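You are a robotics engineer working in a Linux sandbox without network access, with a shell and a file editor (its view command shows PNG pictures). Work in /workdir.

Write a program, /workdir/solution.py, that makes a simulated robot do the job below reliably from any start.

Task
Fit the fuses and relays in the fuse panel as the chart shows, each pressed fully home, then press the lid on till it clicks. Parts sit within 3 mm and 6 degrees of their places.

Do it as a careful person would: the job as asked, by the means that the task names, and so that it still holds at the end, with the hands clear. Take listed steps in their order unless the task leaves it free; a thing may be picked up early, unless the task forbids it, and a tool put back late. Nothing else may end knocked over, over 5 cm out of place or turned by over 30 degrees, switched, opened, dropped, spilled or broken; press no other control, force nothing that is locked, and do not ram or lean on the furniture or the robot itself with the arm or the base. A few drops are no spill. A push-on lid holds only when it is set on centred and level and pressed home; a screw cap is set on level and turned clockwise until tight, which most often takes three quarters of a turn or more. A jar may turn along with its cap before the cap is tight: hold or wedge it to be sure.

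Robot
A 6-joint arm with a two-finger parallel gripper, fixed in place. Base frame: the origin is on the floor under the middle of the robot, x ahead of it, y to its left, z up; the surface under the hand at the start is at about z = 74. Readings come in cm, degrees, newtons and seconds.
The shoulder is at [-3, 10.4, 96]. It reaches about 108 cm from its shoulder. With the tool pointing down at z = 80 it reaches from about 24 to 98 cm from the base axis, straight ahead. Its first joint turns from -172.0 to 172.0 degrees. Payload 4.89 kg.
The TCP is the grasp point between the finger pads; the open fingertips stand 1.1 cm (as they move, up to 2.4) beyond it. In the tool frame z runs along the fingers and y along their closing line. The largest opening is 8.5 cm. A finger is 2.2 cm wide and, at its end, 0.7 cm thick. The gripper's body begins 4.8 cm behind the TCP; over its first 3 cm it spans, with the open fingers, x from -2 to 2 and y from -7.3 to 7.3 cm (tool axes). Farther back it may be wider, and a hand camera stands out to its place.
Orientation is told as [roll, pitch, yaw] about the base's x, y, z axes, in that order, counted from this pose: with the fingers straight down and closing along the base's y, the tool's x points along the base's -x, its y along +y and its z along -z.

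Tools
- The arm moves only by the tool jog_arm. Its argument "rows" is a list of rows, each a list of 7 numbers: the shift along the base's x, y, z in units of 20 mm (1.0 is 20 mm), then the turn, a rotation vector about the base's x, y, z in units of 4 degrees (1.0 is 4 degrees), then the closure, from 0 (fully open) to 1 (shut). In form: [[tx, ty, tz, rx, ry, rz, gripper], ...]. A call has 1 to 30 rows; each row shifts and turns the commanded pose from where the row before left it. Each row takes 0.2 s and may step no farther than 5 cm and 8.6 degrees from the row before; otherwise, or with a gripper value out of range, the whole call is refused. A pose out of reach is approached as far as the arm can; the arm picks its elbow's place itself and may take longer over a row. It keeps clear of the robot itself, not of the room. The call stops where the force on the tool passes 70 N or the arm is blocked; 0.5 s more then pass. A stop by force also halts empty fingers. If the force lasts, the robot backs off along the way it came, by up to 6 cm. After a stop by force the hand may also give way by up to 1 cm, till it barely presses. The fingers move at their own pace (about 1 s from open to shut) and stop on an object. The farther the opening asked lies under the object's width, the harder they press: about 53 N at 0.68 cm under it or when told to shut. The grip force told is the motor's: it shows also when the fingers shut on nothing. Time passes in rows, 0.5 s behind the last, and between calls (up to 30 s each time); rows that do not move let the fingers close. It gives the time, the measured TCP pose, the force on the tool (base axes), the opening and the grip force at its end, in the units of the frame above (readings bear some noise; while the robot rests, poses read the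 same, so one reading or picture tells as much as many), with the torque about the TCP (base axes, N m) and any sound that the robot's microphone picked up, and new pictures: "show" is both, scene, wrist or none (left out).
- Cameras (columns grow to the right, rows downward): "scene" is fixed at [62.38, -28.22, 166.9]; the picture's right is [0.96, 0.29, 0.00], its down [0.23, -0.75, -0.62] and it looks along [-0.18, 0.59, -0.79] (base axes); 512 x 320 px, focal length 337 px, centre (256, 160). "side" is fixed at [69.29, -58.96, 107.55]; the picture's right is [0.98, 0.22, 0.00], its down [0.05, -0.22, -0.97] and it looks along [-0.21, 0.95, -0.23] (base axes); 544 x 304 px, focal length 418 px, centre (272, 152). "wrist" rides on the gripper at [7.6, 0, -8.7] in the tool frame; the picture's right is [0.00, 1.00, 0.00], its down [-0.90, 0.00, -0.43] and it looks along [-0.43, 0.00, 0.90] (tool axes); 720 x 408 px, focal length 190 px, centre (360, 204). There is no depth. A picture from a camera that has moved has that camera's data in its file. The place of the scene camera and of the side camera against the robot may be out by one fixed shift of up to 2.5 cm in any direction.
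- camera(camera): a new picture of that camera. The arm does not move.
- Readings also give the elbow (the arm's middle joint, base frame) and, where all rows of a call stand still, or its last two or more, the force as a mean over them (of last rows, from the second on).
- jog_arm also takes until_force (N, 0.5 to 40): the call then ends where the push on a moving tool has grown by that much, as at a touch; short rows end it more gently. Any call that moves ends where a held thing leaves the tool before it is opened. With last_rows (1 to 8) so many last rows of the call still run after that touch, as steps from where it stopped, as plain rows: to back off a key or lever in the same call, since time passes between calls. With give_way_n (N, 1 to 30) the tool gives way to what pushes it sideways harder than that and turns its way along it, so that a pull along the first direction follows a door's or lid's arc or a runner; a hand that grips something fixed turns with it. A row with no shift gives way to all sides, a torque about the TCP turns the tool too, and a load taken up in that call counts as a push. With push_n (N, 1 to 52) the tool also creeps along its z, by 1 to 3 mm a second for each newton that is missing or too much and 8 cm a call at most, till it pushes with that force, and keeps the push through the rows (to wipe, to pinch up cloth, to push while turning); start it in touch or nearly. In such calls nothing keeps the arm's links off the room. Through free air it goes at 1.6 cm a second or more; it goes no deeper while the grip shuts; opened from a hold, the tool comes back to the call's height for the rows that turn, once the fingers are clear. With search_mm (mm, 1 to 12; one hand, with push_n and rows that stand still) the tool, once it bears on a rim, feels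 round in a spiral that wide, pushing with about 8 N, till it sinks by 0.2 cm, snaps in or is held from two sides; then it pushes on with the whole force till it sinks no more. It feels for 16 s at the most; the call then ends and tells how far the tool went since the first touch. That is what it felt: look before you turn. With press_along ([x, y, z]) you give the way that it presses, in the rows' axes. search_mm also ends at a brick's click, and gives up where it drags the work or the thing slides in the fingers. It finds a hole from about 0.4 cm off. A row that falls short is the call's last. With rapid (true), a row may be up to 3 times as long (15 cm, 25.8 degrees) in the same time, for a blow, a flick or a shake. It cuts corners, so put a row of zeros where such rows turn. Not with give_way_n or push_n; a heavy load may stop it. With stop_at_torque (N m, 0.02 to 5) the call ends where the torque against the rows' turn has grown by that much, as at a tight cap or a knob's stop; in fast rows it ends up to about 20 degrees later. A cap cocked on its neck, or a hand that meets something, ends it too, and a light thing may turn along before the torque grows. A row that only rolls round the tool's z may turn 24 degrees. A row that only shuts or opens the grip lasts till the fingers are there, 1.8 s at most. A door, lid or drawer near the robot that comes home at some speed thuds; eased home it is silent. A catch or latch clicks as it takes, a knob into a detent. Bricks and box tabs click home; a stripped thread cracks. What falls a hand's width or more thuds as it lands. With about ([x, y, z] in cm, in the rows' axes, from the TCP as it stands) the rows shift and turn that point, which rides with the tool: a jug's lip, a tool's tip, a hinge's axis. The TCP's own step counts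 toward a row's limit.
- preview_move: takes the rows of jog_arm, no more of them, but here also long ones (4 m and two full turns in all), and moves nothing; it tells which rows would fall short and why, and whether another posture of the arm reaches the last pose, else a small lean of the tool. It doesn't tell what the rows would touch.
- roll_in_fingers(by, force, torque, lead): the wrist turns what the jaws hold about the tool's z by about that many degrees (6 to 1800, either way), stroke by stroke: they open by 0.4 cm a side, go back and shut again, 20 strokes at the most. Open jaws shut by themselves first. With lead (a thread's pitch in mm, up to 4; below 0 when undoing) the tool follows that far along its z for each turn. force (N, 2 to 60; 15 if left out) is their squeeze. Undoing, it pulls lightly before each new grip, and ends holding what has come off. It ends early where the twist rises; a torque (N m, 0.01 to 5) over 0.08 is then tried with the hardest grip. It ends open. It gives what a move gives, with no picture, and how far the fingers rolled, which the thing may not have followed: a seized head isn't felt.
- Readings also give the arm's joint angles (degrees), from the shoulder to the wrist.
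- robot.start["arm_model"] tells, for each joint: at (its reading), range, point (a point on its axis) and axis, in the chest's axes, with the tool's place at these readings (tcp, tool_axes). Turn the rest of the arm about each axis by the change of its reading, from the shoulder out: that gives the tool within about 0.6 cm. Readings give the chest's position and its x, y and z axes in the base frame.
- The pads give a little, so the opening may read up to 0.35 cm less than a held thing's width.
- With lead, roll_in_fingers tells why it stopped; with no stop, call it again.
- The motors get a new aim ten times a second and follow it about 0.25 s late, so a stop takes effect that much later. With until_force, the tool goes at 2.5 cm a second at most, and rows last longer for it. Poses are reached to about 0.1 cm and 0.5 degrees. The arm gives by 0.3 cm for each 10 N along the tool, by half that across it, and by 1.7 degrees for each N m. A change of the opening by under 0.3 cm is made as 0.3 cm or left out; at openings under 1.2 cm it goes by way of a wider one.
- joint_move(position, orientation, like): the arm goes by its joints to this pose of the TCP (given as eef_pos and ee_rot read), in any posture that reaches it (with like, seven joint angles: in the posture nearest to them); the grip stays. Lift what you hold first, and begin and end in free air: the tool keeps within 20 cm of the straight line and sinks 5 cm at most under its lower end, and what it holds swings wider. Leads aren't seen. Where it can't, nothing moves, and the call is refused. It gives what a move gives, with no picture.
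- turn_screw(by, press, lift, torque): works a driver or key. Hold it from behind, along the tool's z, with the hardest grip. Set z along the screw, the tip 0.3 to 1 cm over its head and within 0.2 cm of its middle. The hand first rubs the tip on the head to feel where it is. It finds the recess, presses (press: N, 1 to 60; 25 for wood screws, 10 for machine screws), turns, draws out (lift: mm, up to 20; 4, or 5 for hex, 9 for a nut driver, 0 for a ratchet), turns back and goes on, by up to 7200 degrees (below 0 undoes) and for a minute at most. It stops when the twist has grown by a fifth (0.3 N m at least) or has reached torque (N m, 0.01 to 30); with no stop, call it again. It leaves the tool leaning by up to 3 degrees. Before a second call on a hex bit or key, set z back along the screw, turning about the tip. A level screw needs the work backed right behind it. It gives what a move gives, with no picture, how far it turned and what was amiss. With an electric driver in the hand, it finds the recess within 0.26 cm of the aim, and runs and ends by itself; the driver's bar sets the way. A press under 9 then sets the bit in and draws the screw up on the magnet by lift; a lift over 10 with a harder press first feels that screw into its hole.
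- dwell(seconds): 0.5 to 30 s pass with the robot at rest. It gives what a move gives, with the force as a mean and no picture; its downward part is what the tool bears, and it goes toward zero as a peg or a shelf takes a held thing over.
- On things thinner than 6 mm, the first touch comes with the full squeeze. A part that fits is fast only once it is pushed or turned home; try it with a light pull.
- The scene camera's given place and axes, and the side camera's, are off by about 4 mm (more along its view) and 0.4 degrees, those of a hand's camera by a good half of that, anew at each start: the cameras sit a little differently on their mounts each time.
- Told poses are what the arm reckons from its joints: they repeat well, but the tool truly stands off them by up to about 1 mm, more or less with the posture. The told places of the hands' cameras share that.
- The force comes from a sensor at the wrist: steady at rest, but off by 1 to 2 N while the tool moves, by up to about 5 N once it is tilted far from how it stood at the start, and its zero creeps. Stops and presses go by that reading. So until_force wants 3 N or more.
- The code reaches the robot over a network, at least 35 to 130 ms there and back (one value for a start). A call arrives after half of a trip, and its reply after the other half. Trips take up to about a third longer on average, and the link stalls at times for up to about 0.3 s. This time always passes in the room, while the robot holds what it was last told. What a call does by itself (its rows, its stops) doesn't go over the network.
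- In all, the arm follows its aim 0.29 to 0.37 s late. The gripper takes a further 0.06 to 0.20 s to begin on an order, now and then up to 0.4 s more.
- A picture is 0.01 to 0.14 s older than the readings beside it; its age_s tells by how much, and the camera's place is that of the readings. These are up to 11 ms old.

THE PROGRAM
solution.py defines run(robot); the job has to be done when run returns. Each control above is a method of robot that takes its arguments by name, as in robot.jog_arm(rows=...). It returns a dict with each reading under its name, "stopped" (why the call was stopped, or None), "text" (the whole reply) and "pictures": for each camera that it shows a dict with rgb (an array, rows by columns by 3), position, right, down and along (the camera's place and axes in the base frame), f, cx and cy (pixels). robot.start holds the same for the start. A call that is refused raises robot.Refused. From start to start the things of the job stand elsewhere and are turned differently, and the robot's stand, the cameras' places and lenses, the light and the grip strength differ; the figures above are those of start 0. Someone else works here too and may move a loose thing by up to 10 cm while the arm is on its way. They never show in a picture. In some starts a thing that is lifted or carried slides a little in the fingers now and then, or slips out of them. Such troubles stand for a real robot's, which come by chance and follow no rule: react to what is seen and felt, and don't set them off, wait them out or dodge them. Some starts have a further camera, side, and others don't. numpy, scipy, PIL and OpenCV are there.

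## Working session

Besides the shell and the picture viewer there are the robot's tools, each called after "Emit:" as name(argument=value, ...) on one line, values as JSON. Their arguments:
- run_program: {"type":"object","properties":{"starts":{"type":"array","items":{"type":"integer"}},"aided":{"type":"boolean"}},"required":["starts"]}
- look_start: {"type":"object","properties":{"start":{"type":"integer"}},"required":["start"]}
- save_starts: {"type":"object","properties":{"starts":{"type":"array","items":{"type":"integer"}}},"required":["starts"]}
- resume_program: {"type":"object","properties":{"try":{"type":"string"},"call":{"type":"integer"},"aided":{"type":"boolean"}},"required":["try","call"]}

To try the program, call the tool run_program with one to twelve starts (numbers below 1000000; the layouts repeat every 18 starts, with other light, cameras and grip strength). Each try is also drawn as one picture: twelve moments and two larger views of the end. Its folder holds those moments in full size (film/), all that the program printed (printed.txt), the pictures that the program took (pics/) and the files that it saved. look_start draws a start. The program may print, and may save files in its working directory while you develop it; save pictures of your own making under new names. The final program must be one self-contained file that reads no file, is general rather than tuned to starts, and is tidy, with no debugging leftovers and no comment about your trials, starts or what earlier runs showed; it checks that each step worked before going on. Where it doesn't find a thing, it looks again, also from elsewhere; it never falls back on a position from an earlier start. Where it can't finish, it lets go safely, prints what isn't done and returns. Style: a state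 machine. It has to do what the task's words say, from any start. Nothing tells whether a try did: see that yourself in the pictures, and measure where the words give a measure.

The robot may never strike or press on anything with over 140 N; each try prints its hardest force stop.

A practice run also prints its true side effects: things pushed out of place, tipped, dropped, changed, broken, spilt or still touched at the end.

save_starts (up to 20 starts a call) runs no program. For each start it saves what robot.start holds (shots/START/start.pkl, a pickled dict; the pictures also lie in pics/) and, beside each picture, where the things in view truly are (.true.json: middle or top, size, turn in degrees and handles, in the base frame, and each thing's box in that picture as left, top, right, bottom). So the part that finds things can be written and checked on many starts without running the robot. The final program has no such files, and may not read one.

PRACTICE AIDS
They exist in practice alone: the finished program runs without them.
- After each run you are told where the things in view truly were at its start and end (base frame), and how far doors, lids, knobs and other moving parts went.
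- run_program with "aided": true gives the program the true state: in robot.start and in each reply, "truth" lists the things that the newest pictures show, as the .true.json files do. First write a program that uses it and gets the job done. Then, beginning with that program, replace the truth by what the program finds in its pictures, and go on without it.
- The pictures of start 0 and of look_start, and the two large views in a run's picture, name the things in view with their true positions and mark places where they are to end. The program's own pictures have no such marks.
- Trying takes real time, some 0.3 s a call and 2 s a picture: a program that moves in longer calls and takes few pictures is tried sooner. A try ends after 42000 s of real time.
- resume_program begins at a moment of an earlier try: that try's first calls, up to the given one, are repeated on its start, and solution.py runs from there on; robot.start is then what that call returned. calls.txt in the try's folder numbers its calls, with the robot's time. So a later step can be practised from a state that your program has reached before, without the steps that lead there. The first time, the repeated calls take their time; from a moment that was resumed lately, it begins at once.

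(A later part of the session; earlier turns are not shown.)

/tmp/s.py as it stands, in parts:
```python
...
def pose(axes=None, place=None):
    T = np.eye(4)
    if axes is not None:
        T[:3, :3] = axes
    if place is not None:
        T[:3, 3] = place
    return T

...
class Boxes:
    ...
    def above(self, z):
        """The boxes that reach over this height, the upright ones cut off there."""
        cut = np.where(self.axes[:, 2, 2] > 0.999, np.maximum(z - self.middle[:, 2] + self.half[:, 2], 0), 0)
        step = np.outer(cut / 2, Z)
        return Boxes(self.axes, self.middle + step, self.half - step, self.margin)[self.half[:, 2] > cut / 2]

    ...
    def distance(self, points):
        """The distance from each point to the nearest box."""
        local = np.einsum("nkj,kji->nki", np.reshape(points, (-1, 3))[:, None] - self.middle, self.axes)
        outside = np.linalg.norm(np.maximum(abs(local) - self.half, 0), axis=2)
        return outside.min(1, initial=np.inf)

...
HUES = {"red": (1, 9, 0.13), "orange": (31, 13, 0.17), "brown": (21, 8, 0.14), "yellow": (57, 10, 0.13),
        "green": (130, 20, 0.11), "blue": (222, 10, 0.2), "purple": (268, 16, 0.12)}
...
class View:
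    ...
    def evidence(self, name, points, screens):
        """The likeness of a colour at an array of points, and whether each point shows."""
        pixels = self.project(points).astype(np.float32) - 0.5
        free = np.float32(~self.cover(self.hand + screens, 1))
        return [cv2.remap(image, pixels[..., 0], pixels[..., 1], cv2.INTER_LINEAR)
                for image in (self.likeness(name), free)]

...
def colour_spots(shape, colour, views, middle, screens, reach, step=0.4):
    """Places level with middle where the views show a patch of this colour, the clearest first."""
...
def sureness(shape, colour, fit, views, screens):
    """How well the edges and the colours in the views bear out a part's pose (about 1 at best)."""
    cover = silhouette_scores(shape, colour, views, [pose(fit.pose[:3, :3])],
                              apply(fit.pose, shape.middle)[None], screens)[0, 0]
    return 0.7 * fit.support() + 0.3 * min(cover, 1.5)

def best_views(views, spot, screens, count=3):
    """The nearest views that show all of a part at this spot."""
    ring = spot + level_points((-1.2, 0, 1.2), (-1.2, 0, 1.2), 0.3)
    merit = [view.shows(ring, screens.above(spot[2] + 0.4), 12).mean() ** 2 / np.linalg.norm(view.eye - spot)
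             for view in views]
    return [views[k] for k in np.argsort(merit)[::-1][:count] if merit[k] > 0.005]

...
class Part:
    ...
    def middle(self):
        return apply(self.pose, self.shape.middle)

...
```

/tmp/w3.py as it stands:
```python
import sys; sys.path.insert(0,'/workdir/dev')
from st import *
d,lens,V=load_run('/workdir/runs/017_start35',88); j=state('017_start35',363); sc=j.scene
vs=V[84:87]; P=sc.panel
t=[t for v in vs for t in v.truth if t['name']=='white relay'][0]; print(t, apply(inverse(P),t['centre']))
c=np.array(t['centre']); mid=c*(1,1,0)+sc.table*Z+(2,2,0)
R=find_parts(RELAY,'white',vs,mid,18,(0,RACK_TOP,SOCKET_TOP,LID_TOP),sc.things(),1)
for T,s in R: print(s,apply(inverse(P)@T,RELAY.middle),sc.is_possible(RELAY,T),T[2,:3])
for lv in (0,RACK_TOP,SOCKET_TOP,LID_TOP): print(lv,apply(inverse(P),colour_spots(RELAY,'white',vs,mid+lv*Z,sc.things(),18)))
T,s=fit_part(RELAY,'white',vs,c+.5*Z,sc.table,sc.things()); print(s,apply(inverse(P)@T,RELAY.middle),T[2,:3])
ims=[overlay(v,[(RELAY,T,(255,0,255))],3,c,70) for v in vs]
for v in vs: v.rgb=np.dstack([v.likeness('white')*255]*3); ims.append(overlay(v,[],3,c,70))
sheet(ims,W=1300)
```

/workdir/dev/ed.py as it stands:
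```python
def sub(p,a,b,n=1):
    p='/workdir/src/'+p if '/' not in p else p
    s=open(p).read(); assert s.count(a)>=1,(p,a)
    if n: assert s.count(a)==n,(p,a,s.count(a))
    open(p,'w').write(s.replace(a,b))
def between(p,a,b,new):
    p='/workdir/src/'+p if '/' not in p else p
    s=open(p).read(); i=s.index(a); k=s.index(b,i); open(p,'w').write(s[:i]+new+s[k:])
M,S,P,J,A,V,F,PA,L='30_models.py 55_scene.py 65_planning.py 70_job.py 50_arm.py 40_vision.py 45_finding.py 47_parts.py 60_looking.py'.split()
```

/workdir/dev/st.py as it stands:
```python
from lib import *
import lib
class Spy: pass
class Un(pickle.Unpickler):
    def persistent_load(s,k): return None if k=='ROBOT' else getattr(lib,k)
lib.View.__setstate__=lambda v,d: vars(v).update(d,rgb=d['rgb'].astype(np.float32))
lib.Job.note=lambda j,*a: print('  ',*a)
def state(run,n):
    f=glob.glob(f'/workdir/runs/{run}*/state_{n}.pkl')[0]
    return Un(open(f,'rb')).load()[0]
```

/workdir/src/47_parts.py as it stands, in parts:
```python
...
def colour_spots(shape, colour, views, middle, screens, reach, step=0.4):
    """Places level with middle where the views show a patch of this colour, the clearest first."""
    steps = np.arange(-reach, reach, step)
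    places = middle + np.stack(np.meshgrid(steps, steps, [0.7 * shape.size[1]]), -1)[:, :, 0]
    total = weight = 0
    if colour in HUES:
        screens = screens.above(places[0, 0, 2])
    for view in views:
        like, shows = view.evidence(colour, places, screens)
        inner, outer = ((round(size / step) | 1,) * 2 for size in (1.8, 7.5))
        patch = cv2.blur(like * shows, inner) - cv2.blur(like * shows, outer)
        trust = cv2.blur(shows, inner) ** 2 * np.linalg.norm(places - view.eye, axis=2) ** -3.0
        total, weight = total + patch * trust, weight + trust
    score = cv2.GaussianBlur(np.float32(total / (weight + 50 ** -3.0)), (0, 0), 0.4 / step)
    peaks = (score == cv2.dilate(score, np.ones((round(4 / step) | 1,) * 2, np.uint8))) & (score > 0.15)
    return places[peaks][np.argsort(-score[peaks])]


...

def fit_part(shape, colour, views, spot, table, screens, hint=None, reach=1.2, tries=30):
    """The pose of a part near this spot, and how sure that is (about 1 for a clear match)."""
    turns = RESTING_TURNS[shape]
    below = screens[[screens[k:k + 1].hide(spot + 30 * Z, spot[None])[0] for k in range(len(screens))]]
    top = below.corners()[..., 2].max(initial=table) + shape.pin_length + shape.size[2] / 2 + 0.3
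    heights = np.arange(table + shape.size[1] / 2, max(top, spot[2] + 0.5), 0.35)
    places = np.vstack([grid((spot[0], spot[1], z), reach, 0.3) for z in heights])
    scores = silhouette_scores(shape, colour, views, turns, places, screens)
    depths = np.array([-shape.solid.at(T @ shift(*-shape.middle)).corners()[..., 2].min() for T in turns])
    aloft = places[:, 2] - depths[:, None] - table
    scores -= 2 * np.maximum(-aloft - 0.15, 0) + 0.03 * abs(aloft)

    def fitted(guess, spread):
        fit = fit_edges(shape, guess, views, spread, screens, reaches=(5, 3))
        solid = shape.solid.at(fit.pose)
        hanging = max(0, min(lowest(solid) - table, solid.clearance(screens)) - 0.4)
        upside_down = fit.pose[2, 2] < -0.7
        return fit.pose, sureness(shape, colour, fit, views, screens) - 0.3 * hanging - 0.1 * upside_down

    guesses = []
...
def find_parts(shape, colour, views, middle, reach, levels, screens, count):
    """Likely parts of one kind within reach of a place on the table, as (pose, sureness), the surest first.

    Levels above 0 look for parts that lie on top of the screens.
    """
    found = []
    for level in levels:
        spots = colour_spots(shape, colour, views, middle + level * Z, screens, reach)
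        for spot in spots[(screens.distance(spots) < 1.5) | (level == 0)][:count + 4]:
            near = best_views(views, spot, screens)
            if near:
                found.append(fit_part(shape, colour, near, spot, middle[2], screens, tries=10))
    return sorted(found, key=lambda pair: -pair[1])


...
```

View /workdir/v/a.png

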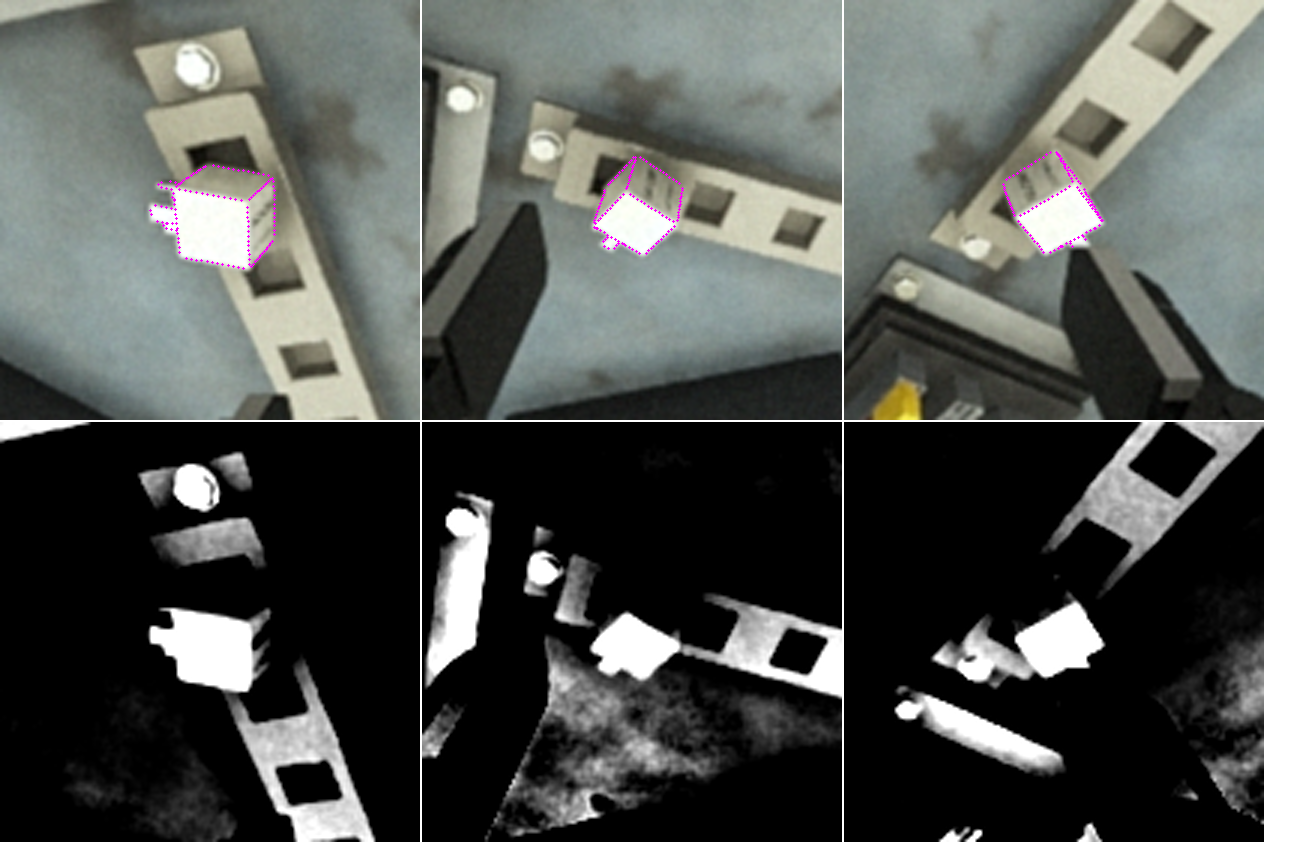

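```bash
cd /workdir/dev; python3 - <<'E'
from ed import *
sub(PA,'''    if colour in HUES:
        screens = screens.above(places[0, 0, 2])
    for view in views:
        like, shows = view.evidence(colour, places, screens)''','''    for view in views:
        like, shows = view.evidence(colour, places, screens)''')
sub(PA,'''    scores -= 2 * np.maximum(-aloft - 0.15, 0) + 0.03 * abs(aloft)
''','''    scores -= 2 * np.maximum(-aloft - 0.15, 0) + 0.03 * abs(aloft) + 0.5 * buried(shape, places, screens)
''')
sub(PA,'''        upside_down = fit.pose[2, 2] < -0.7
        return fit.pose, sureness(shape, colour, fit, views, screens) - 0.3 * hanging - 0.1 * upside_down
''','''        odd = 0.3 * hanging + 0.2 * buried(shape, solid.middle[0], screens)[0] + 0.1 * (fit.pose[2, 2] < -0.7)
        return fit.pose, sureness(shape, colour, fit, views, screens) - odd
''')
sub(PA,'''def fit_part(''','''def buried(shape, places, screens):
    """How deep a part with its middle at these places would at least be in the screens."""
    return np.maximum(0.35 * shape.size.min() - screens.distance(places), 0)


def fit_part(''')
between(PA,'''    Levels above 0 look''','''    return sorted(found''','''    Levels above 0 look for parts that lie on top of the screens. On the table itself, the screens are left
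    out of the search for a black or white part, as they are black or white too.
    """
    found = []
    for level in levels:
        tall = screens.above(middle[2] + level + 0.7 * shape.size[1]) if level or colour in HUES else screens
        spots = colour_spots(shape, colour, views, middle + level * Z, tall, reach)
        if level:
            spots = spots[screens.distance(spots) < 0.7 * shape.size[1] + 0.8]
        for spot in spots[:count + (8 if level else 4)]:
            near = best_views(views, spot, screens)
            if near:
                found.append(fit_part(shape, colour, near, spot, middle[2], screens, reach=1.8 if level else 1.2, tries=10))
''')
E
sed -i "s/colour_spots(RELAY,'white',vs,mid+lv\*Z,sc.things(),18)/colour_spots(RELAY,'white',vs,mid+lv*Z,sc.things().above(sc.table+lv+2),18)/" /tmp/w3.py; time OMP_NUM_THREADS=1 python3 /tmp/w3.py
```

```text
{'name': 'white relay', 'centre': [31.0, 48.8, 77.1], 'size': [2.8, 2.8, 3.8], 'yaw': 157.0, 'tilt': 90, 'foot_top_z': [75.7, 78.5]} [-22.05  -4.02   2.99]
0.7973895552311834 [-22.3   -4.59   3.06] True [-0.  1. -0.]
0.5656056741810722 [-2.09 -4.23  6.02] True [-0.45  0.89  0.05]
0.5613871655184376 [-0.31 -2.74  4.59] True [-0.32  0.95  0.05]
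0.5083519692286218 [-7.07 -2.6   4.52] True [ 0.31  0.95 -0.08]
0.4747714730755682 [-2.67 -5.24  6.76] True [ 0.37  0.93 -0.03]
0.47348288629292556 [-3.62 -5.57  7.07] True [-0.05  0.94  0.34]
0.4671936216714381 [-22.11  -3.62   2.44] True [0. 0. 1.]
0.4615877784374255 [-7.17 -2.41  4.71] False [0.54 0.81 0.22]
0.4366157338873985 [-8.85  1.    5.54] True [-0.38 -0.17  0.91]
0.41352178145112106 [-27.98  -4.96   2.18] False [0.09 0.86 0.5 ]
0.4106908958761393 [-2.85  5.76  7.72] True [-0.38 -0.31  0.87]
0.4100557955556824 [-8.75  0.97  5.45] True [-0.35 -0.35  0.87]
0.4054073886237822 [-32.76  -5.29   2.44] True [0. 0. 1.]
0.4005903660669975 [-34.21  -5.21   2.73] True [-0.01  0.95  0.33]
0.3439186875115465 [-20.66  -5.89   3.69] True [0.1  0.84 0.53]
0.29854572361620646 [-13.92  -1.97   1.74] True [0. 1. 0.]
0.2559008344667453 [-9.73  7.96  4.  ] True [0.05 0.92 0.39]
0.22483320812432186 [-32.14  11.11   6.37] True [0.12 0.93 0.33]
0.20696242227366451 [-31.93  10.48   6.53] True [0.16 0.87 0.46]
0.06316469907362174 [-22.27  11.64   1.39] True [0. 1. 0.]
0 [[-22.33  -2.61   1.95]
 [-13.85  -1.49   1.96]
 [-32.8   -5.14   1.95]
 [-27.99  -4.87   1.95]
 [-37.33  -5.14   1.95]
 [-18.38  -5.44   1.96]
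 [-13.56   5.58   1.95]
 [-22.32  12.1    1.95]]
1.7 [[-22.33  -3.74   3.65]
 [-31.95  -6.56   3.65]
 [-14.13  -2.9    3.66]
 [-27.43  -6.     3.65]
 [-35.91  -5.42   3.65]
 [-18.66  -6.29   3.66]
 [-10.73   6.15   3.65]
 [-22.32   9.27   3.65]
 [-43.83   1.94   3.65]]
4.73 [[-22.06  -6.28   6.69]
 [ -9.6    1.06   6.69]
 [-32.52  -7.69   6.68]
 [-29.13  -7.69   6.68]
 [-30.81   9.28   6.68]
 [ -7.63  -3.19   6.69]
 [ -2.26  -6.87   6.69]
 [-36.2   -8.53   6.68]
 [-40.72  -0.61   6.68]
 [-14.42  -5.44   6.69]
 [ -1.97  -3.19   6.69]
 [-17.81  -7.7    6.69]
 [-11.57  10.39   6.68]]
5.35 [[-22.06  -6.85   7.31]
 [-32.24  -7.97   7.3 ]
 [-35.92  -8.81   7.3 ]
 [-30.24   8.72   7.3 ]
 [-10.45   0.21   7.31]
 [-39.87  -1.46   7.3 ]
 [ -8.19  -3.75   7.31]
 [ -3.67  -7.15   7.31]
 [ -2.25   3.88   7.31]
 [-14.42  -6.01   7.31]
 [ -2.82  -4.04   7.31]
 [-11.86   9.55   7.3 ]
 [-18.1   -7.98   7.31]]
0.7957750566972612 [-22.3   -4.58   3.05] [-0.  1. -0.]
real	0m18.006s
user	0m17.545s
sys	0m0.632s
```

```bash
cd /workdir; wc -l src/*.py; cat build.sh; cat dev/opt.py; cat dev/tail_run.py; cat dev/tail_log.py; ls runs | tail -20
```

```text
    16 src/10_head.py
   161 src/20_geometry.py
   140 src/30_models.py
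   304 src/40_vision.py
   126 src/45_finding.py
   217 src/47_parts.py
   204 src/50_arm.py
    91 src/55_scene.py
    30 src/60_looking.py
   229 src/65_planning.py
   670 src/70_job.py
  2188 total
#!/bin/bash
# ./build.sh [dev tails...]
cd /workdir; (for f in src/*.py "$@"; do cat $f; [ $f != src/10_head.py ] && echo; done) | cat -s > /tmp/s.py
python3 - <<'P'
import re
s=open('/tmp/s.py').read()
s=re.sub(r'\n+(?=(def |class |@dataclass|# -----.*\n# \w))',lambda m:'\n\n\n',s)
s=re.sub(r'(@dataclass[^\n]*)\n+',r'\1\n',s)
out=[];lines=s.split('\n');top=''
for i,l in enumerate(lines):
    if l and not l[0].isspace() and not l.startswith((')',']')):
        if top.startswith(('def ','class ')) and out[-1]=='' and out[-2]!='': out.append('')
        top=l
    out.append(l)
open('/workdir/solution.py','w').write('\n'.join(out).rstrip()+'\n')
P
python3 -m py_compile solution.py && wc -l solution.py
def STOP(job, robot): return robot.clock > 5000

import os, io, sys, traceback
G = globals()
class Pk(pickle.Pickler):
    def persistent_id(s, o):
        if isinstance(o, (type, Shape)):
            for k, v in G.items():
                if v is o and (isinstance(o, Shape) or o.__module__ == Shape.__module__): return k
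        if isinstance(o, Spy): return 'ROBOT'
class Un(pickle.Unpickler):
    def persistent_load(s, k): return G[k]
View.__getstate__ = lambda v: dict(vars(v), rgb=v.rgb.astype(np.uint8), maps={})
View.__setstate__ = lambda v, d: vars(v).update(d, rgb=d['rgb'].astype(np.float32))
OUT = open('trace.txt', 'w')
def say(*a):
    print(*[round(float(x), 2) if isinstance(x, (float, np.floating)) else x for x in a], file=OUT, flush=True)
def snap(job, state, robot):
    with open(f'state_{robot.n}.pkl', 'wb') as f: Pk(f).dump((job, state))
def note(job, *a): say('   ', *a)
Job.note = note
def mark(job): say('   mark', job.arm.robot.n); snap(job, None, job.arm.robot)
Job.mark = mark
_follow = Arm.follow
def follow(arm, poses, rest=2, **k):
    r = _follow(arm, poses, rest, **k)
    extra = [l for l in arm.robot.last['text'].split('\n') if not l.startswith(('clock', 'eef_pos', 'ee_rot', 'contact_force', 'torque', 'finger_gap', 'grasp_force', 'joint angles', 'elbow', 'chest', 'mean force', 'truth', 'joints allow', 'stops so far'))]
    if any(extra): say('      call', arm.robot.n, ' | '.join(extra).replace('the force on the tool changed by as much as was asked','touch').replace('; the commanded pose now lies on the row\'s line, as far along as the tool got','')[:400], arm.force)
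    return r
Arm.follow = follow
def run(robot):
    global ROBOT
    ROBOT = robot = Spy(robot); t0 = time.time(); job = None
    try:
        if 'arm_model' in robot.start and robot.start['clock'] < 0.1: job = Job(robot); state = job.overview
        else:
            job, state = Un(open(RESUME, 'rb')).load(); robot.n = int(RESUME.split('_')[-1][:-4])
            if 'eef_pos' in robot.start: job.arm.read(robot.start)
            state = resumed(job, state)
        while state and not STOP(job, robot):
            TAG[0] = state.__name__
            if state.__name__ in SNAP: snap(job, state, robot)
            p = job.part
            say(f'{robot.n} pic {robot.pics} t {robot.clock} {state.__name__}', *([p.name, 'set', p.setbacks, 'mv', p.moves] if p and state.__name__ != 'choose' else []))
            state = STEP(job, state)
    except Exception:
        say(traceback.format_exc()); print(traceback.format_exc()[-700:])
    finally:
        pickle.dump(dict(log=LOG, start=START(robot), res=dict(gains=job.arm.lens.gains, offset=job.arm.lens.offset, panel=job.scene.panel, chart=job.scene.chart, lid=job.scene.lid and job.scene.lid.pose)), open('log.pkl', 'wb'))
        print('calls', robot.n, 'pics', robot.pics, 'wall', round(time.time() - t0), 'cpu', round(time.process_time()))
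def START(robot): return robot.start if 'arm_model' in robot.start and 'wrist' in robot.start['pictures'] else pickle.load(open(os.path.dirname(RESUME) + '/log.pkl', 'rb'))['start']
def STEP(job, state): return job.step(state)
def resumed(job, state): return state
def STOP(job, robot): return False
SNAP = ('choose', 'find_lid')
RESUME = ''

import pickle, time
np.set_printoptions(precision=2, suppress=True, linewidth=160)
LOG = []
class Spy:
    def __init__(s, robot): s.r = robot; s.start = robot.start; s.Refused = robot.Refused; s.n = 0; s.last = robot.start; s.gap = robot.start['finger_gap']; s.pics = 0; s.clock = 0
    def __getattr__(s, name):
        def call(**k):
            o = getattr(s.r, name)(**k); s.n += 1; s.last = o; s.clock = o.get('clock', s.clock); s.gap = o.get('finger_gap', s.gap)
            if 'wrist' in o['pictures']:
                s.pics += 1; LOG.append(dict(n=s.n, pic=s.pics, gap=s.gap, cam={k: v for k, v in o['pictures']['wrist'].items() if k != 'rgb'}, truth=o.get('truth'), tag=TAG[0]))
            return o
        return call
TAG = ['']
016_start27
016_start28
016_start30
016_start32
016_start37
016_start39
016_start44
016_start62
017_start28
017_start32
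017_start33
017_start34
017_start35
017_start38
017_start40
017_start41
017_start42
017_start43
017_start45
017_start46
```

```bash
cd /workdir; cat src/70_job.py
```

```text
# ---------------------------------------------------------------------------------------------
# The job, as a state machine: each state does one step, checks it and names the next state
# ---------------------------------------------------------------------------------------------

SQUEEZE = 0.7
ALMOST_HOME = 0.2
SURVEY = "not all parts were found"


class Stuck(Exception):
    """The job cannot go on."""


class Job:
    def __init__(self, robot):
        self.arm, self.scene = Arm(robot), Scene()
        self.counts = Counter()
        self.views, self.readings = [], []
        self.part = self.grasp = self.taken_at = None
        self.part_views = []
        self.calibrated = self.lid_on = False
        self.trouble = None

    # Steps that several states share

    def count(self, what, limit):
        """How often this has come up before; too often ends the job."""
        self.counts[what] += 1
        if self.counts[what] > limit:
            raise Stuck(what)
        return self.counts[what] - 1

    @property
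    def front(self):
        """The hand's yaw at which the camera is toward the panel's front."""
        return bearing(self.scene.panel[:3, 1])

    @property
    def held_pose(self):
        return self.arm.pose @ inverse(self.grasp.tool)

    @property
    def on_table(self):
        return lowest(self.part.shape.solid.at(self.part.pose)) < self.scene.table + 0.5

    def travel(self, goal, opening=None):
        self.arm.travel(goal, self.scene.obstacles(self.grasp and self.part), self.scene.table, opening)

    def look_at(self, target, distance, yaw, pitch=0.0):
        """A picture of the target, taken with the open hand turned by yaw from the front."""
        return look_from(self.arm, self.scene, viewpoints(self.arm, self.scene, target, distance, self.front + yaw, pitch))

    def free_place(self, grasp, places):
        return free_place(self.arm, self.scene, self.part, grasp, places)

    def hold(self, grasp):
        self.grasp = grasp
        self.arm.load = self.part.shape.solid.at(inverse(grasp.tool)) if grasp else Boxes()

    def gripping(self, grasp):
        return -0.45 < self.arm.gap - grasp.width < 0.35

    def close_on(self, grasp):
        """From above the part: go down, grip it and lift it. False if the fingers did not get it."""
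        arm, part = self.arm, self.part
        goal, back = part.pose @ grasp.tool, -grasp.way_in(part.pose)
        part.taken_from.append(part.middle)
        arm.move(shift(*1.6 * back) @ goal, 1.0)
        touched = arm.feel(goal, 0.15, 4)
        if (arm.pose - goal)[:3, 3] @ back < 0.35:
            if touched:
                arm.move(shift(*0.2 * back) @ arm.aim)
            arm.grip(grasp.width - SQUEEZE)
            if self.gripping(grasp):
                self.hold(grasp.squared(inverse(part.pose) @ arm.pose))
                if self.lift(back):
                    return True
                self.hold(None)
            arm.grip(min(max(grasp.opening, arm.gap + RELEASE), FULL_GAP))
        arm.move(shift(*APPROACH * back) @ arm.aim, 1.0)
        part.setbacks += 1
        return False

    def lift(self, back):
        """Draw the gripped part clear of where it lies. False if it catches on something."""
        arm, part = self.arm, self.part
        on_panel = part.middle[2] - self.scene.table > DECK + 1
        out = np.zeros(3) if on_panel else way_out(self.scene, part)
        if out.any() and arm.feel(shift(*out + 0.05 * Z) @ arm.aim, 0.3, 8):
            return False
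        self.taken_at = arm.pose
        return not arm.feel(shift(*2 * back) @ arm.aim, 0.4, 40 if on_panel else 8)

    def measure_hold(self, view):
        """Measure where the part sits in the fingers. False if the picture does not show that."""
        part, grasp = self.part, self.grasp
        if not self.gripping(grasp):
            raise Blocked("the fingers lost their hold")
        guess = view.tool @ inverse(grasp.tool)
        if part.shape is LID:
            fit = fit_edges(LID, guess, [view], (0.3, 0.1, 0.3, 1, 3, 1), axes=view.tool[:3, :3], reaches=(10, 5, 3))
            T, sure = fit.pose, fit.support()
        else:
            T, sure = fit_held(part.shape, part.colour, guess, view)
        self.note("hold", (inverse(view.tool) @ (T - guess) @ np.r_[part.shape.middle, 1])[:3], rotation_between(guess, T) @ view.tool[:3, :3], sure, self.arm.gap)
        if sure > 0.4:
            self.hold(replace(grasp, tool=inverse(T) @ view.tool))
        return sure > 0.4

    def line_up(self, T, fixture, at, height):
        """Hold the part this high over a pose on a fixture; gives that pose as the picture shows it."""
        self.travel(shift(z=height) @ T @ self.grasp.tool)
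        view = self.arm.picture()
        if not self.measure_hold(view):
            return None
        screens = self.scene.loose_things(self.part) + self.part.shape.solid.at(self.held_pose)
        fit = fit_edges(fixture, at, [view], (0.15, 0.15, 0.1, 0.1, 0.1, 0.3), screens, reaches=(3,))
        self.note("line up", (inverse(at) @ (fit.pose @ inverse(at) @ T - T))[:3, 3], fit.support())
        return fit.pose @ inverse(at) @ T if fit.support() > 0.4 else T

    def height_over(self, T):
        return (self.held_pose - T)[2, 3]

    def let_go(self):
        arm = self.arm
        self.part.pose = self.held_pose
        arm.grip(min(self.grasp.width + RELEASE, FULL_GAP))
        self.hold(None)
        arm.rise(APPROACH)

    def press_on(self, top):
        """Press with the shut fingertips on a point; gives how much higher than that it stays."""
        arm, scene = self.arm, self.scene
        obstacles = scene.obstacles(self.part)
        for yaw, lean in itertools.product((0, 180, 90, -90), (0, -10, -20)):
            T = tool_pose(top + 1.1 * np.sin(np.radians(-lean)) * Z, 0, lean, self.front + yaw) @ shift(z=-tip_length(SHUT))
            if arm.room(T, hand_boxes(SHUT), obstacles) > 0.05:
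                arm.travel(shift(z=2.5) @ T, scene.obstacles(), scene.table, SHUT)
                arm.sounds = ""
                if arm.feel(shift(z=-0.6) @ T, 0.15, 5):
                    for force in (30, 42, 52):
                        if not arm.clicked:
                            arm.follow([], rest=5, push_n=force, press_along=[0, 0, -1])
                height = (arm.pose - T)[2, 3]
                self.note("pressed", height, arm.force, arm.sounds)
                arm.rise(APPROACH + 2, 0.7)
                return height
        raise Blocked("no room to press")

    # Getting to know the scene

    def overview(self):
        """Find the panel, the chart and the lid from high above."""
        arm, scene = self.arm, self.scene
        stations = ((46, -14, (-10, 25, 60)), (58, -5, (45, 20, -5)), (52, -10, (-35, 10, 40)), (36, 0, (-60, 15, 85)))
        again = self.count("the panel and its chart were not found", len(stations))
        radius, pitch, headings = stations[again]
        foot = arm.kinematics.base * (1, 1, 0) + scene.table * Z
        views = []
        for heading in sorted(headings, key=lambda h: abs(h - bearing(arm.pose[:3, 3] - foot))):
            place = foot + apply(turn(Z, heading), (radius, 0, 34))
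            arm.travel(tool_pose(place, 0, pitch, heading), Boxes(), scene.table + 19)
            views.append(arm.picture())
        panel = find_panel(views, foot + apply(turn(Z, np.mean(headings)), (62, 0, 0)))
        chart = find_chart(views, panel.pose)
        self.note("overview", panel.firmness(), chart.firmness())
        if min(panel.firmness(), chart.firmness()) < 0.52 - 0.04 * again:
            return self.overview
        scene.panel, scene.chart, self.views = panel.pose, chart.pose, views
        self.place_lid(views, apply(scene.panel, (-20, 5, 0)), 40)
        return self.calibrate

    def place_lid(self, views, middle, reach):
        """Find the lid on the table in these views. True if it is clearly there."""
        scene = self.scene
        fit = find_lid(views, middle * (1, 1, 0) + scene.table * Z, reach, scene.fixtures(), scene.lid and scene.lid.pose)
        self.note("lid", fit.support(), fit.firmness(), apply(inverse(scene.panel), fit.pose[:3, 3]))
        if fit.firmness() > 0.45:
            scene.lid = scene.lid or Part(LID, "black", fit.pose)
            scene.lid.pose = fit.pose
        return fit.firmness() > 0.45

    def track_lid(self, view):
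        """Keep up with the lid, where this view shows the place at which it was."""
        scene = self.scene
        if scene.lid and view.shows(apply(scene.lid.pose, LID.points), scene.fixtures()).mean() > 0.5:
            fit = fit_edges(LID, scene.lid.pose, [view], (0.3, 0.3, 0.1, 0.05, 0.05, 1), scene.fixtures(), reaches=(3,))
            if fit.support() < 0.4:
                self.note("lid moved?", fit.support())
                self.place_lid([view], scene.lid.middle, 12)

    def calibrate(self):
        """Look at the panel from all round, to place it and the hand camera exactly."""
        scene = self.scene
        looks = ((8, 90, -25), (4, 130, 0), (8, 0, 10), (0, 0, -25), (8, -90, -25), (-4, -90, 0), (-4, -150, 0))
        views = [self.look_at(apply(scene.panel, (x, 0, 4)), 19, yaw, pitch) for x, yaw, pitch in looks]
        panel = calibrate(self.arm.lens, views, scene.panel)
        self.note("calibrated", panel[2, 3], [round(fit_edges(PANEL, panel, [view], (0.01,) * 6, reaches=()).firmness(), 2) for view in views])
        if min(fit_edges(PANEL, panel, [view], (0.01,) * 6, reaches=()).firmness() for view in views) < 0.4:
            self.arm.lens.offset = np.eye(4)
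            return self.overview
        balance_white(self.arm.lens, views, panel)
        scene.panel, scene.table, self.calibrated = panel, panel[2, 3], True
        self.views += views
        return self.read_chart

    def read_chart(self):
        """Read the chart from close by, until two pictures agree on every socket."""
        scene = self.scene
        stations = ((0, 14, 30, 0), (0, 18, 34, 0), (-8, 16, 28, 20), (8, 16, 28, -20), (0, 16, 26, 0), (0, 12, 36, 10))
        x, y, distance, yaw = stations[self.count("the chart could not be read", len(stations))]
        view = self.look_at(apply(scene.chart, (x, y, 0)), distance, yaw, -35)
        fit = find_chart([view], scene.panel, scene.chart)
        self.note("chart", fit.firmness(), (fit.pose - scene.chart)[:3, 3])
        if fit.firmness() > 0.65:
            scene.chart = fit.pose
            self.readings.append(read_chart(view, scene.chart))
            scene.wanted = [next((colour for colour in read if colour and read.count(colour) > 1), None)
                            for read in zip(*self.readings)]
        return self.survey if all(scene.wanted) else self.read_chart

    def survey(self):
        """Look over the table for the parts that are still lacking, from new places each time."""
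        scene = self.scene
        again = self.count(SURVEY, 6)
        back, front = (np.linspace(-36, 34, 4), np.linspace(34, -36, 4)) if not again else (np.linspace(-48, 42, 5), np.linspace(42, -48, 5))
        stations = [(x, 11 - 4 * (again % 3)) for x in back] + [(x, -17 - 3 * (again % 2)) for x in front]
        self.arm.opening = FULL_GAP
        views = self.views + [self.look_at(apply(scene.panel, (x, y, 0)), 28, (0, 30, -30)[again % 3], 5) for x, y in stations]
        self.views = []
        self.place_lid(views[-len(stations):], scene.lid.middle if scene.lid else scene.panel[:3, 3], 12 if scene.lid else 50)
        levels = (0, RACK_TOP, SOCKET_TOP, LID_TOP) if again else (0,)
        found = [(Part(shape, colour, T), sure) for shape in COLOURS for colour in COLOURS[shape] if scene.lacking(colour)
                 for T, sure in find_parts(shape, colour, views, scene.panel[:3, 3], 70, levels, scene.things(),
                                           scene.lacking(colour) + again)
                 if sure > 0.3 and scene.is_possible(shape, T)]

        def doubt(part, sure):
            mistakes = sum(other.colour == part.colour and np.linalg.norm(other.middle - part.middle) < 3
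                           for other in scene.mistaken)
            return 0.2 * mistakes + np.linalg.norm(part.middle - scene.panel[:3, 3]) / 200 - sure

        for part, sure in sorted(found, key=lambda pair: doubt(*pair)):
            if scene.lacking(part.colour) and scene.is_new(part.middle):
                scene.parts.append(part)
                self.note("found", part.name, sure, apply(inverse(scene.panel), part.middle)[:2].round()) if sure < 0.6 or again else 0
        return self.choose

    # Fitting the fuses and relays

    def choose(self):
        """Pick the next part: those beside the panel first, while the panel is still low."""
        scene = self.scene
        if not scene.open_sockets():
            return self.check_panel
        for part in [part for part in scene.parts if part.setbacks > 2 and not part.seen]:
            scene.forget(part)
        loose = [part for part in scene.parts if part.socket is None]
        hopeful = [part for part in loose if part.setbacks < 12 and part.moves < 18]
        if len(loose) < len(scene.open_sockets()) and all(part.setbacks > 2 for part in hopeful):
            if not hopeful or self.counts[SURVEY] < 3:
                return self.survey
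        if not hopeful:
            raise Stuck("some parts could not be fitted")
        self.part = min(hopeful, key=lambda part: (part.setbacks // 3, part is not self.part,
                                                   PANEL.solid.at(scene.panel).distance(part.middle)[0]))
        return self.inspect

    def refit(self, views):
        """Fit the part anew in these views. True if it is clearly there, in the last of them too."""
        part, screens = self.part, self.scene.things(self.part)
        T, sure = fit_part(part.shape, part.colour, views, part.middle, self.scene.table, screens, part.pose)
        latest = fit_edges(part.shape, T, views[-1:], (0.1, 0.1, 0.1, 1, 1, 1), screens, reaches=())
        now = sureness(part.shape, part.colour, latest, views[-1:], screens)
        self.note("refit", len(views), sure, now, apply(inverse(self.scene.panel) @ T, part.shape.middle), T[:3, 2] @ self.scene.panel[:3, :3])
        like_a_stain = part.colour not in HUES and self.counts[SURVEY] < 3
        if sure < (0.6 if like_a_stain or len(views) == 1 else 0.48) or now < 0.3 or not self.scene.is_possible(part.shape, T):
            return False
        part.pose, part.seen, self.part_views = T, True, views
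        return True

    def inspect(self):
        """Look at the part closely: from two sides, unless it is a fuse that shows clearly at once."""
        part, views = self.part, []
        self.arm.opening = FULL_GAP
        for yaw in (-40, 40):
            views.append(self.look_at(part.middle, 18, yaw + 25 * (part.setbacks % 3), -12))
            self.track_lid(views[-1])
            if (len(views) > 1 or part.shape is FUSE and not part.setbacks) and self.refit(views):
< truncated lines 291-353 >
... else self.choose

    def drag(self):
        """The part cannot be taken where it lies: slide it to a handier place with the fingertips."""
        arm, part = self.arm, self.part
        touch, stroke = next(drags(part, arm, self.scene), (None, None))
        if touch is None:
            part.setbacks += 2
            return self.choose
        self.note("drag", stroke, angle_between(touch[:3, 2], -Z))
        self.travel(shift(z=APPROACH) @ touch, SHUT)
        arm.move(shift(z=1.4) @ touch, 1.0)
        if arm.feel(shift(z=-0.4) @ touch, 0.15, 4):
            arm.follow(line(arm.aim, shift(*stroke) @ arm.aim, 0.5), push_n=8, press_along=[0, 0, -1])
            part.pose = shift(*(arm.pose - touch)[:2, 3]) @ part.pose
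        arm.aim = arm.pose
        arm.rise(APPROACH)
        return self.choose

    def set_down(self, places):
        """Put the part on the table at the first of these places that is free."""
        arm, scene = self.arm, self.scene
        T = self.free_place(self.grasp, places)
        if T is None:
            return self.put_back
        self.travel(shift(z=3) @ T @ self.grasp.tool)
        self.measure_hold(arm.picture())
        goal = T @ self.grasp.tool
        arm.move(shift(z=1.5) @ goal, 1.0)
        if arm.feel(shift(z=-0.2) @ goal, 0.13, 3):
            if self.height_over(T) > 0.6:
                scene.bumps += Boxes.of(block(*T[:2, 3], 2, 2, scene.table, scene.table + 0.5))
                raise Blocked("the place is not free")
            arm.rise(0.1)
        self.let_go()
        return self.choose

    def lay(self):
        """Lay the part in the open, where it can be taken in a better way."""
        places = lying_places(self.arm, self.scene, self.part)
        return self.set_down(places + [shift(z=0.3) @ T for T in places])

    def stand(self):
        """Stand the part on its pins, so that it can be taken from above."""
        arm, scene, part = self.arm, self.scene, self.part
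        places = standing_places(arm, scene, part)
        if part.shape is RELAY:
            return self.set_down(places)
        for width in (0.4, 0.7):
            T = self.free_place(self.grasp, places)
            if T is not None:
                T = self.line_up(T, FUSE_RACK, scene.panel @ RACKS_ON_PANEL[FUSE_RACK], 2.2)
            if T is None:
                break
            arm.move(shift(z=1.5) @ T @ self.grasp.tool, 0.5)
            if not arm.feel(shift(z=-1.0) @ T @ self.grasp.tool, 0.13, 3):
                break
            if self.height_over(T) > 0.1:
                self.note("rack touch", (inverse(scene.panel) @ (self.held_pose - T))[:3, 3])
                arm.seek(9, width)
            self.note("rack", (inverse(scene.panel) @ (self.held_pose - T))[:3, 3], arm.force)
            if self.height_over(T) < 0.4 and self.gripping(self.grasp):
                arm.rise(0.15)
                self.let_go()
                return self.choose
            arm.rise(2)
        part.setbacks += 1
        return self.lay

    def insert(self):
        """Feel the part's pins into its socket and push it home."""
        arm, scene, part = self.arm, self.scene, self.part
        pins = part.shape.pin_length
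        for width in (0.3, 0.5):
            T = self.free_place(self.grasp, socket_places(scene, part))
            if T is not None:
                T = self.line_up(T, PANEL, scene.panel, pins + 1.5)
            if T is None:
                break
            arm.move(shift(z=pins + 0.7) @ T @ self.grasp.tool, 0.5)
            arm.sounds = ""
            arm.feel(shift(z=pins - 0.3) @ T @ self.grasp.tool, 0.12, 4)
            self.note("touch", (inverse(scene.panel) @ (self.held_pose - T))[:3, 3])
            self.mark()
            arm.seek(25, width)
            self.note("sought", (inverse(scene.panel) @ (self.held_pose - T))[:3, 3], arm.force, arm.sounds)
            if not self.gripping(self.grasp):
                raise Blocked("the fingers lost their hold")
            if arm.clicked or self.height_over(T) < pins - 0.3:
                for force in (28,) if arm.clicked else (38, 32):
                    arm.feel(shift(z=-2.2) @ arm.aim, 0.14, force)
                self.note("pushed", (inverse(scene.panel) @ (self.held_pose - T))[:3, 3], arm.force, arm.sounds)
                self.let_go()
                part.socket = scene.socket_at(T)
                return self.confirm
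            arm.rise(2)
        part.setbacks += 1
        return self.stand

    def seat_error(self, part, views):
        """How high a part stands over its seat in these views (None if it is not upright in its socket)."""
        scene, seat = self.scene, self.scene.seat(part.socket)
        panel = fit_edges(PANEL, scene.panel, views, (0.15, 0.15, 0.1, 0.1, 0.1, 0.3), scene.loose_things(), reaches=(3,))
        seat = panel.pose @ inverse(scene.panel) @ seat
        screens = scene.things(part)
        fits = [fit_edges(part.shape, shift(z=up) @ seat, views, (0.05, 0.05, 0.2, 1, 1, 1), screens, reaches=(3,))
                for up in (0, 0.45, 0.9)]
        sure, height = max((sureness(part.shape, part.colour, fit, views, screens), (fit.pose - seat)[2, 3]) for fit in fits)
        self.note("seated", part.name, sure, height)
        return height if sure > 0.4 else None

    def confirm(self):
        """See that the part stands in its socket, and press on it unless it was heard to go home."""
        arm, scene, part = self.arm, self.scene, self.part
        seat, clicked = scene.seat(part.socket), arm.clicked
        part.pose = seat
        arm.opening = FULL_GAP
        height = self.seat_error(part, [self.look_at(part.middle, 15, 0, -15)])
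        if height is None:
            height = self.seat_error(part, [self.look_at(part.middle, 15, yaw, -15) for yaw in (-50, 50)])
        if height is not None and clicked and height < 2 * ALMOST_HOME:
            return self.choose
        for _ in range(3):
            if height is not None and -0.5 < height < part.shape.pin_length - 0.2:
                height = self.press_on(apply(seat, part.shape.size * Z))
                if arm.clicked or abs(height) < ALMOST_HOME:
                    return self.choose
        part.socket = None
        part.setbacks += 1
        return self.choose

    def check_panel(self):
        """See that every part is still down in its socket before the lid hides them."""
        scene = self.scene
        self.count("the parts do not stay in their sockets", 6)
        self.arm.opening = FULL_GAP
        views = [self.look_at(apply(scene.panel, (x, 0, SOCKET_TOP)), 17, yaw, -12) for x, yaw in ((6, 25), (-6, -25))]
        for part in scene.parts:
            height = self.seat_error(part, views)
            if (height is None or height > 1.5 * ALMOST_HOME) and not self.counts[part]:
                self.counts[part] += 1
                self.part, self.arm.sounds = part, ""
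                return self.confirm
        return self.find_lid

    # The lid

    def find_lid(self):
        """Look at the lid where it was last seen, then farther afield."""
        scene = self.scene
        again = self.count("the lid could not be found or fitted", 10)
        self.arm.opening = FULL_GAP
        places = [scene.lid.middle] if scene.lid else []
        for place in places + list(apply(scene.panel, level_points((-32, 0, 32), (12, -16), 0))):
            views = [self.look_at(place, 27, yaw + 15 * (again % 3), -10) for yaw in (-45, 30)]
            found = False
            if scene.lid:
                fit = fit_edges(LID, scene.lid.pose, views, (1, 1, 1, 5, 5, 5), scene.fixtures(), reaches=(10, 5, 3))
                self.note("lid refit", fit.support(), fit.firmness())
                if fit.firmness() > 0.6:
                    scene.lid.pose, found = fit.pose, True
            if found or self.place_lid(views, place, 22):
                scene.lid.pose = lid_facing(scene.lid.pose, views)
                self.part, self.part_views = scene.lid, views
                return self.take_lid
        return self.find_lid

    def take_lid(self):
        """Hover over the lid, look once more, then grip its rib."""
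        arm, scene, lid = self.arm, self.scene, self.part
        obstacles = scene.obstacles(lid)
        for way, grasp in itertools.product((0, 180), lid_grasps()):
            seat = scene.panel @ shift(z=LID_SEAT) @ turn(Z, way)
            if has_room(arm, lid.pose, grasp, obstacles) and self.free_place(grasp, [seat]) is not None:
                break
        else:
            raise Stuck("the lid is out of reach")
        self.travel(shift(z=APPROACH) @ lid.pose @ grasp.tool, grasp.opening)
        view = arm.picture()
        fit = fit_edges(LID, lid.pose, self.part_views + [view], (0.3, 0.3, 0.2, 0.5, 0.5, 1), scene.fixtures(), reaches=(5, 3))
        now = fit_edges(LID, fit.pose, [view], (0.1, 0.1, 0.1, 0.3, 0.3, 0.3), scene.fixtures(), reaches=(3,))
        self.note("lid hover", fit.support(), now.support(), (fit.pose - lid.pose)[:3, 3], grasp.axis, way, angle_between((lid.pose @ grasp.tool)[:3, 2], -Z))
        if now.support() < 0.4:
            return self.find_lid
        lid.pose = fit.pose
        return self.set_lid if self.close_on(grasp) else self.find_lid

    def set_lid(self):
        """Set the lid on the panel, centred and level, and push it down."""
        arm, scene = self.arm, self.scene
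        step = DECK - LID_SEAT
        for width in (0.4, 0.7):
            T = self.free_place(self.grasp, [scene.panel @ shift(z=LID_SEAT) @ turn(Z, way) for way in (0, 180)])
            if T is None:
                break
            self.travel(shift(z=6.5) @ T @ self.grasp.tool)
            if not self.measure_hold(arm.picture()):
                break
            arm.move(shift(z=6.5) @ T @ self.grasp.tool, 1.0)
            arm.sounds = ""
            self.mark()
            if not arm.feel(shift(z=step + 0.6) @ T @ self.grasp.tool, 0.4, 5):
                arm.feel(shift(z=-0.5) @ T @ self.grasp.tool, 0.12, 5)
            self.note("touch", (inverse(scene.panel) @ (self.held_pose - T))[:3, 3], arm.sounds)
            if step / 2 < self.height_over(T) < step + 0.4:
                arm.seek(20, width)
                self.note("sought", (inverse(scene.panel) @ (self.held_pose - T))[:3, 3], arm.force, arm.sounds)
            if self.height_over(T) < step - 0.15:
                if not arm.clicked:
                    arm.feel(shift(z=-2.2) @ arm.aim, 0.12, 40)
                self.note("pushed", (inverse(scene.panel) @ (self.held_pose - T))[:3, 3], arm.force, arm.sounds)
                self.let_go()
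                return self.check_lid
            arm.rise(6)
        return self.put_back

    def check_lid(self):
        """See that the lid sits square on the panel, and press on it unless it was heard to click."""
        arm, scene, lid = self.arm, self.scene, self.part
        seat, clicked = scene.panel @ shift(z=LID_SEAT), arm.clicked
        arm.opening = FULL_GAP
        views = [self.look_at(lid.middle, 27, yaw, -20) for yaw in (-40, 40)]
        fit = fit_edges(LID, lid.pose, views, (0.3, 0.3, 0.4, 2, 2, 2), reaches=(5, 3))
        lid.pose = fit.pose
        distance, angle = min((gap_between(seat @ turn(Z, way), fit.pose) for way in (0, 180)), key=lambda gap: gap[1])
        self.note("lid check", fit.support(), (inverse(seat) @ fit.pose)[:3, 3], angle, clicked)
        if fit.support() < 0.4 or distance > 1.0 or angle > 3:
            return self.find_lid
        for _ in range(3):
            if clicked:
                self.lid_on = True
                return self.finish
            height = self.press_on(apply(seat, RIB_TOP * Z))
            clicked = arm.clicked or abs(height) < ALMOST_HOME / 2
        return self.find_lid

    # When something goes wrong, and the end

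    def recover(self):
        """After a move that was stopped or refused: see what the hand holds, get clear and go on."""
        arm, scene = self.arm, self.scene
        self.count("too many moves went wrong", 60)
        if self.grasp:
            arm.grip(arm.opening)
            if not self.gripping(self.grasp):
                return self.dropped
        if self.part:
            self.part.setbacks += 1
        arm.follow(line(arm.aim, shift(z=3) @ arm.aim, 1.0))
        if self.grasp:
            return self.put_back
        if not self.calibrated:
            return self.overview
        if not all(scene.wanted):
            return self.read_chart
        return self.find_lid if self.part and self.part is scene.lid else self.choose

    def dropped(self):
        """The part has left the fingers: it should be somewhere below them."""
        part, T = self.part, self.held_pose
        part.pose = shift(z=self.scene.table - lowest(part.shape.solid.at(T))) @ T
        self.hold(None)
        self.arm.follow(line(self.arm.aim, shift(z=APPROACH) @ self.arm.aim, 1.0))
        return self.find_lid if part.shape is LID else self.search

    def put_back(self):
        """Put what the hand holds down where it was taken, or else straight below."""
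        arm, goal = self.arm, self.taken_at
        self.part.setbacks += 1
        try:
            self.travel(shift(z=3) @ goal)
        except Blocked:
            goal = shift(z=self.scene.table - lowest(arm.load.at(arm.aim))) @ arm.aim
        arm.grip(arm.opening)
        if not self.gripping(self.grasp):
            return self.dropped
        if arm.feel(shift(z=-0.2) @ goal, 0.15, 4):
            arm.rise(0.1)
        self.let_go()
        return self.find_lid if self.part.shape is LID else self.choose

    def finish(self):
        """Let go of anything still held, lift the hand clear and tell how the job stands."""
        arm, scene = self.arm, self.scene
        with suppress(Blocked, arm.robot.Refused):
            if self.grasp:
                self.put_back()
            arm.opening = FULL_GAP
            arm.rise(max(1, scene.table + 22 - arm.pose[2, 3]), 3.0)
        if self.lid_on:
            print("All fuses and relays are in their sockets and the lid is on.")
        else:
            empty = [f"{scene.wanted[k] or 'unread'} {NAMES[SOCKETS[k][0]]}" for k in scene.open_sockets()]
            print(f"Not finished: {self.trouble}. The lid is not on. Not fitted: {', '.join(empty) or 'nothing'}.")

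    def step(self, state):
        """Run a state and give the next."""
        try:
            return state()
        except (Blocked, self.arm.robot.Refused, ValueError) as trouble:
            self.note("blocked:", trouble, __import__("traceback").format_exc() if isinstance(trouble, ValueError) else "")
            return self.recover
        except Stuck as trouble:
            self.trouble = trouble
            return self.finish

    def note(self, *things):
        pass

    def mark(self):
        pass


def run(robot):
    job = Job(robot)
    state = job.overview
    while state:
        state = job.step(state)
```

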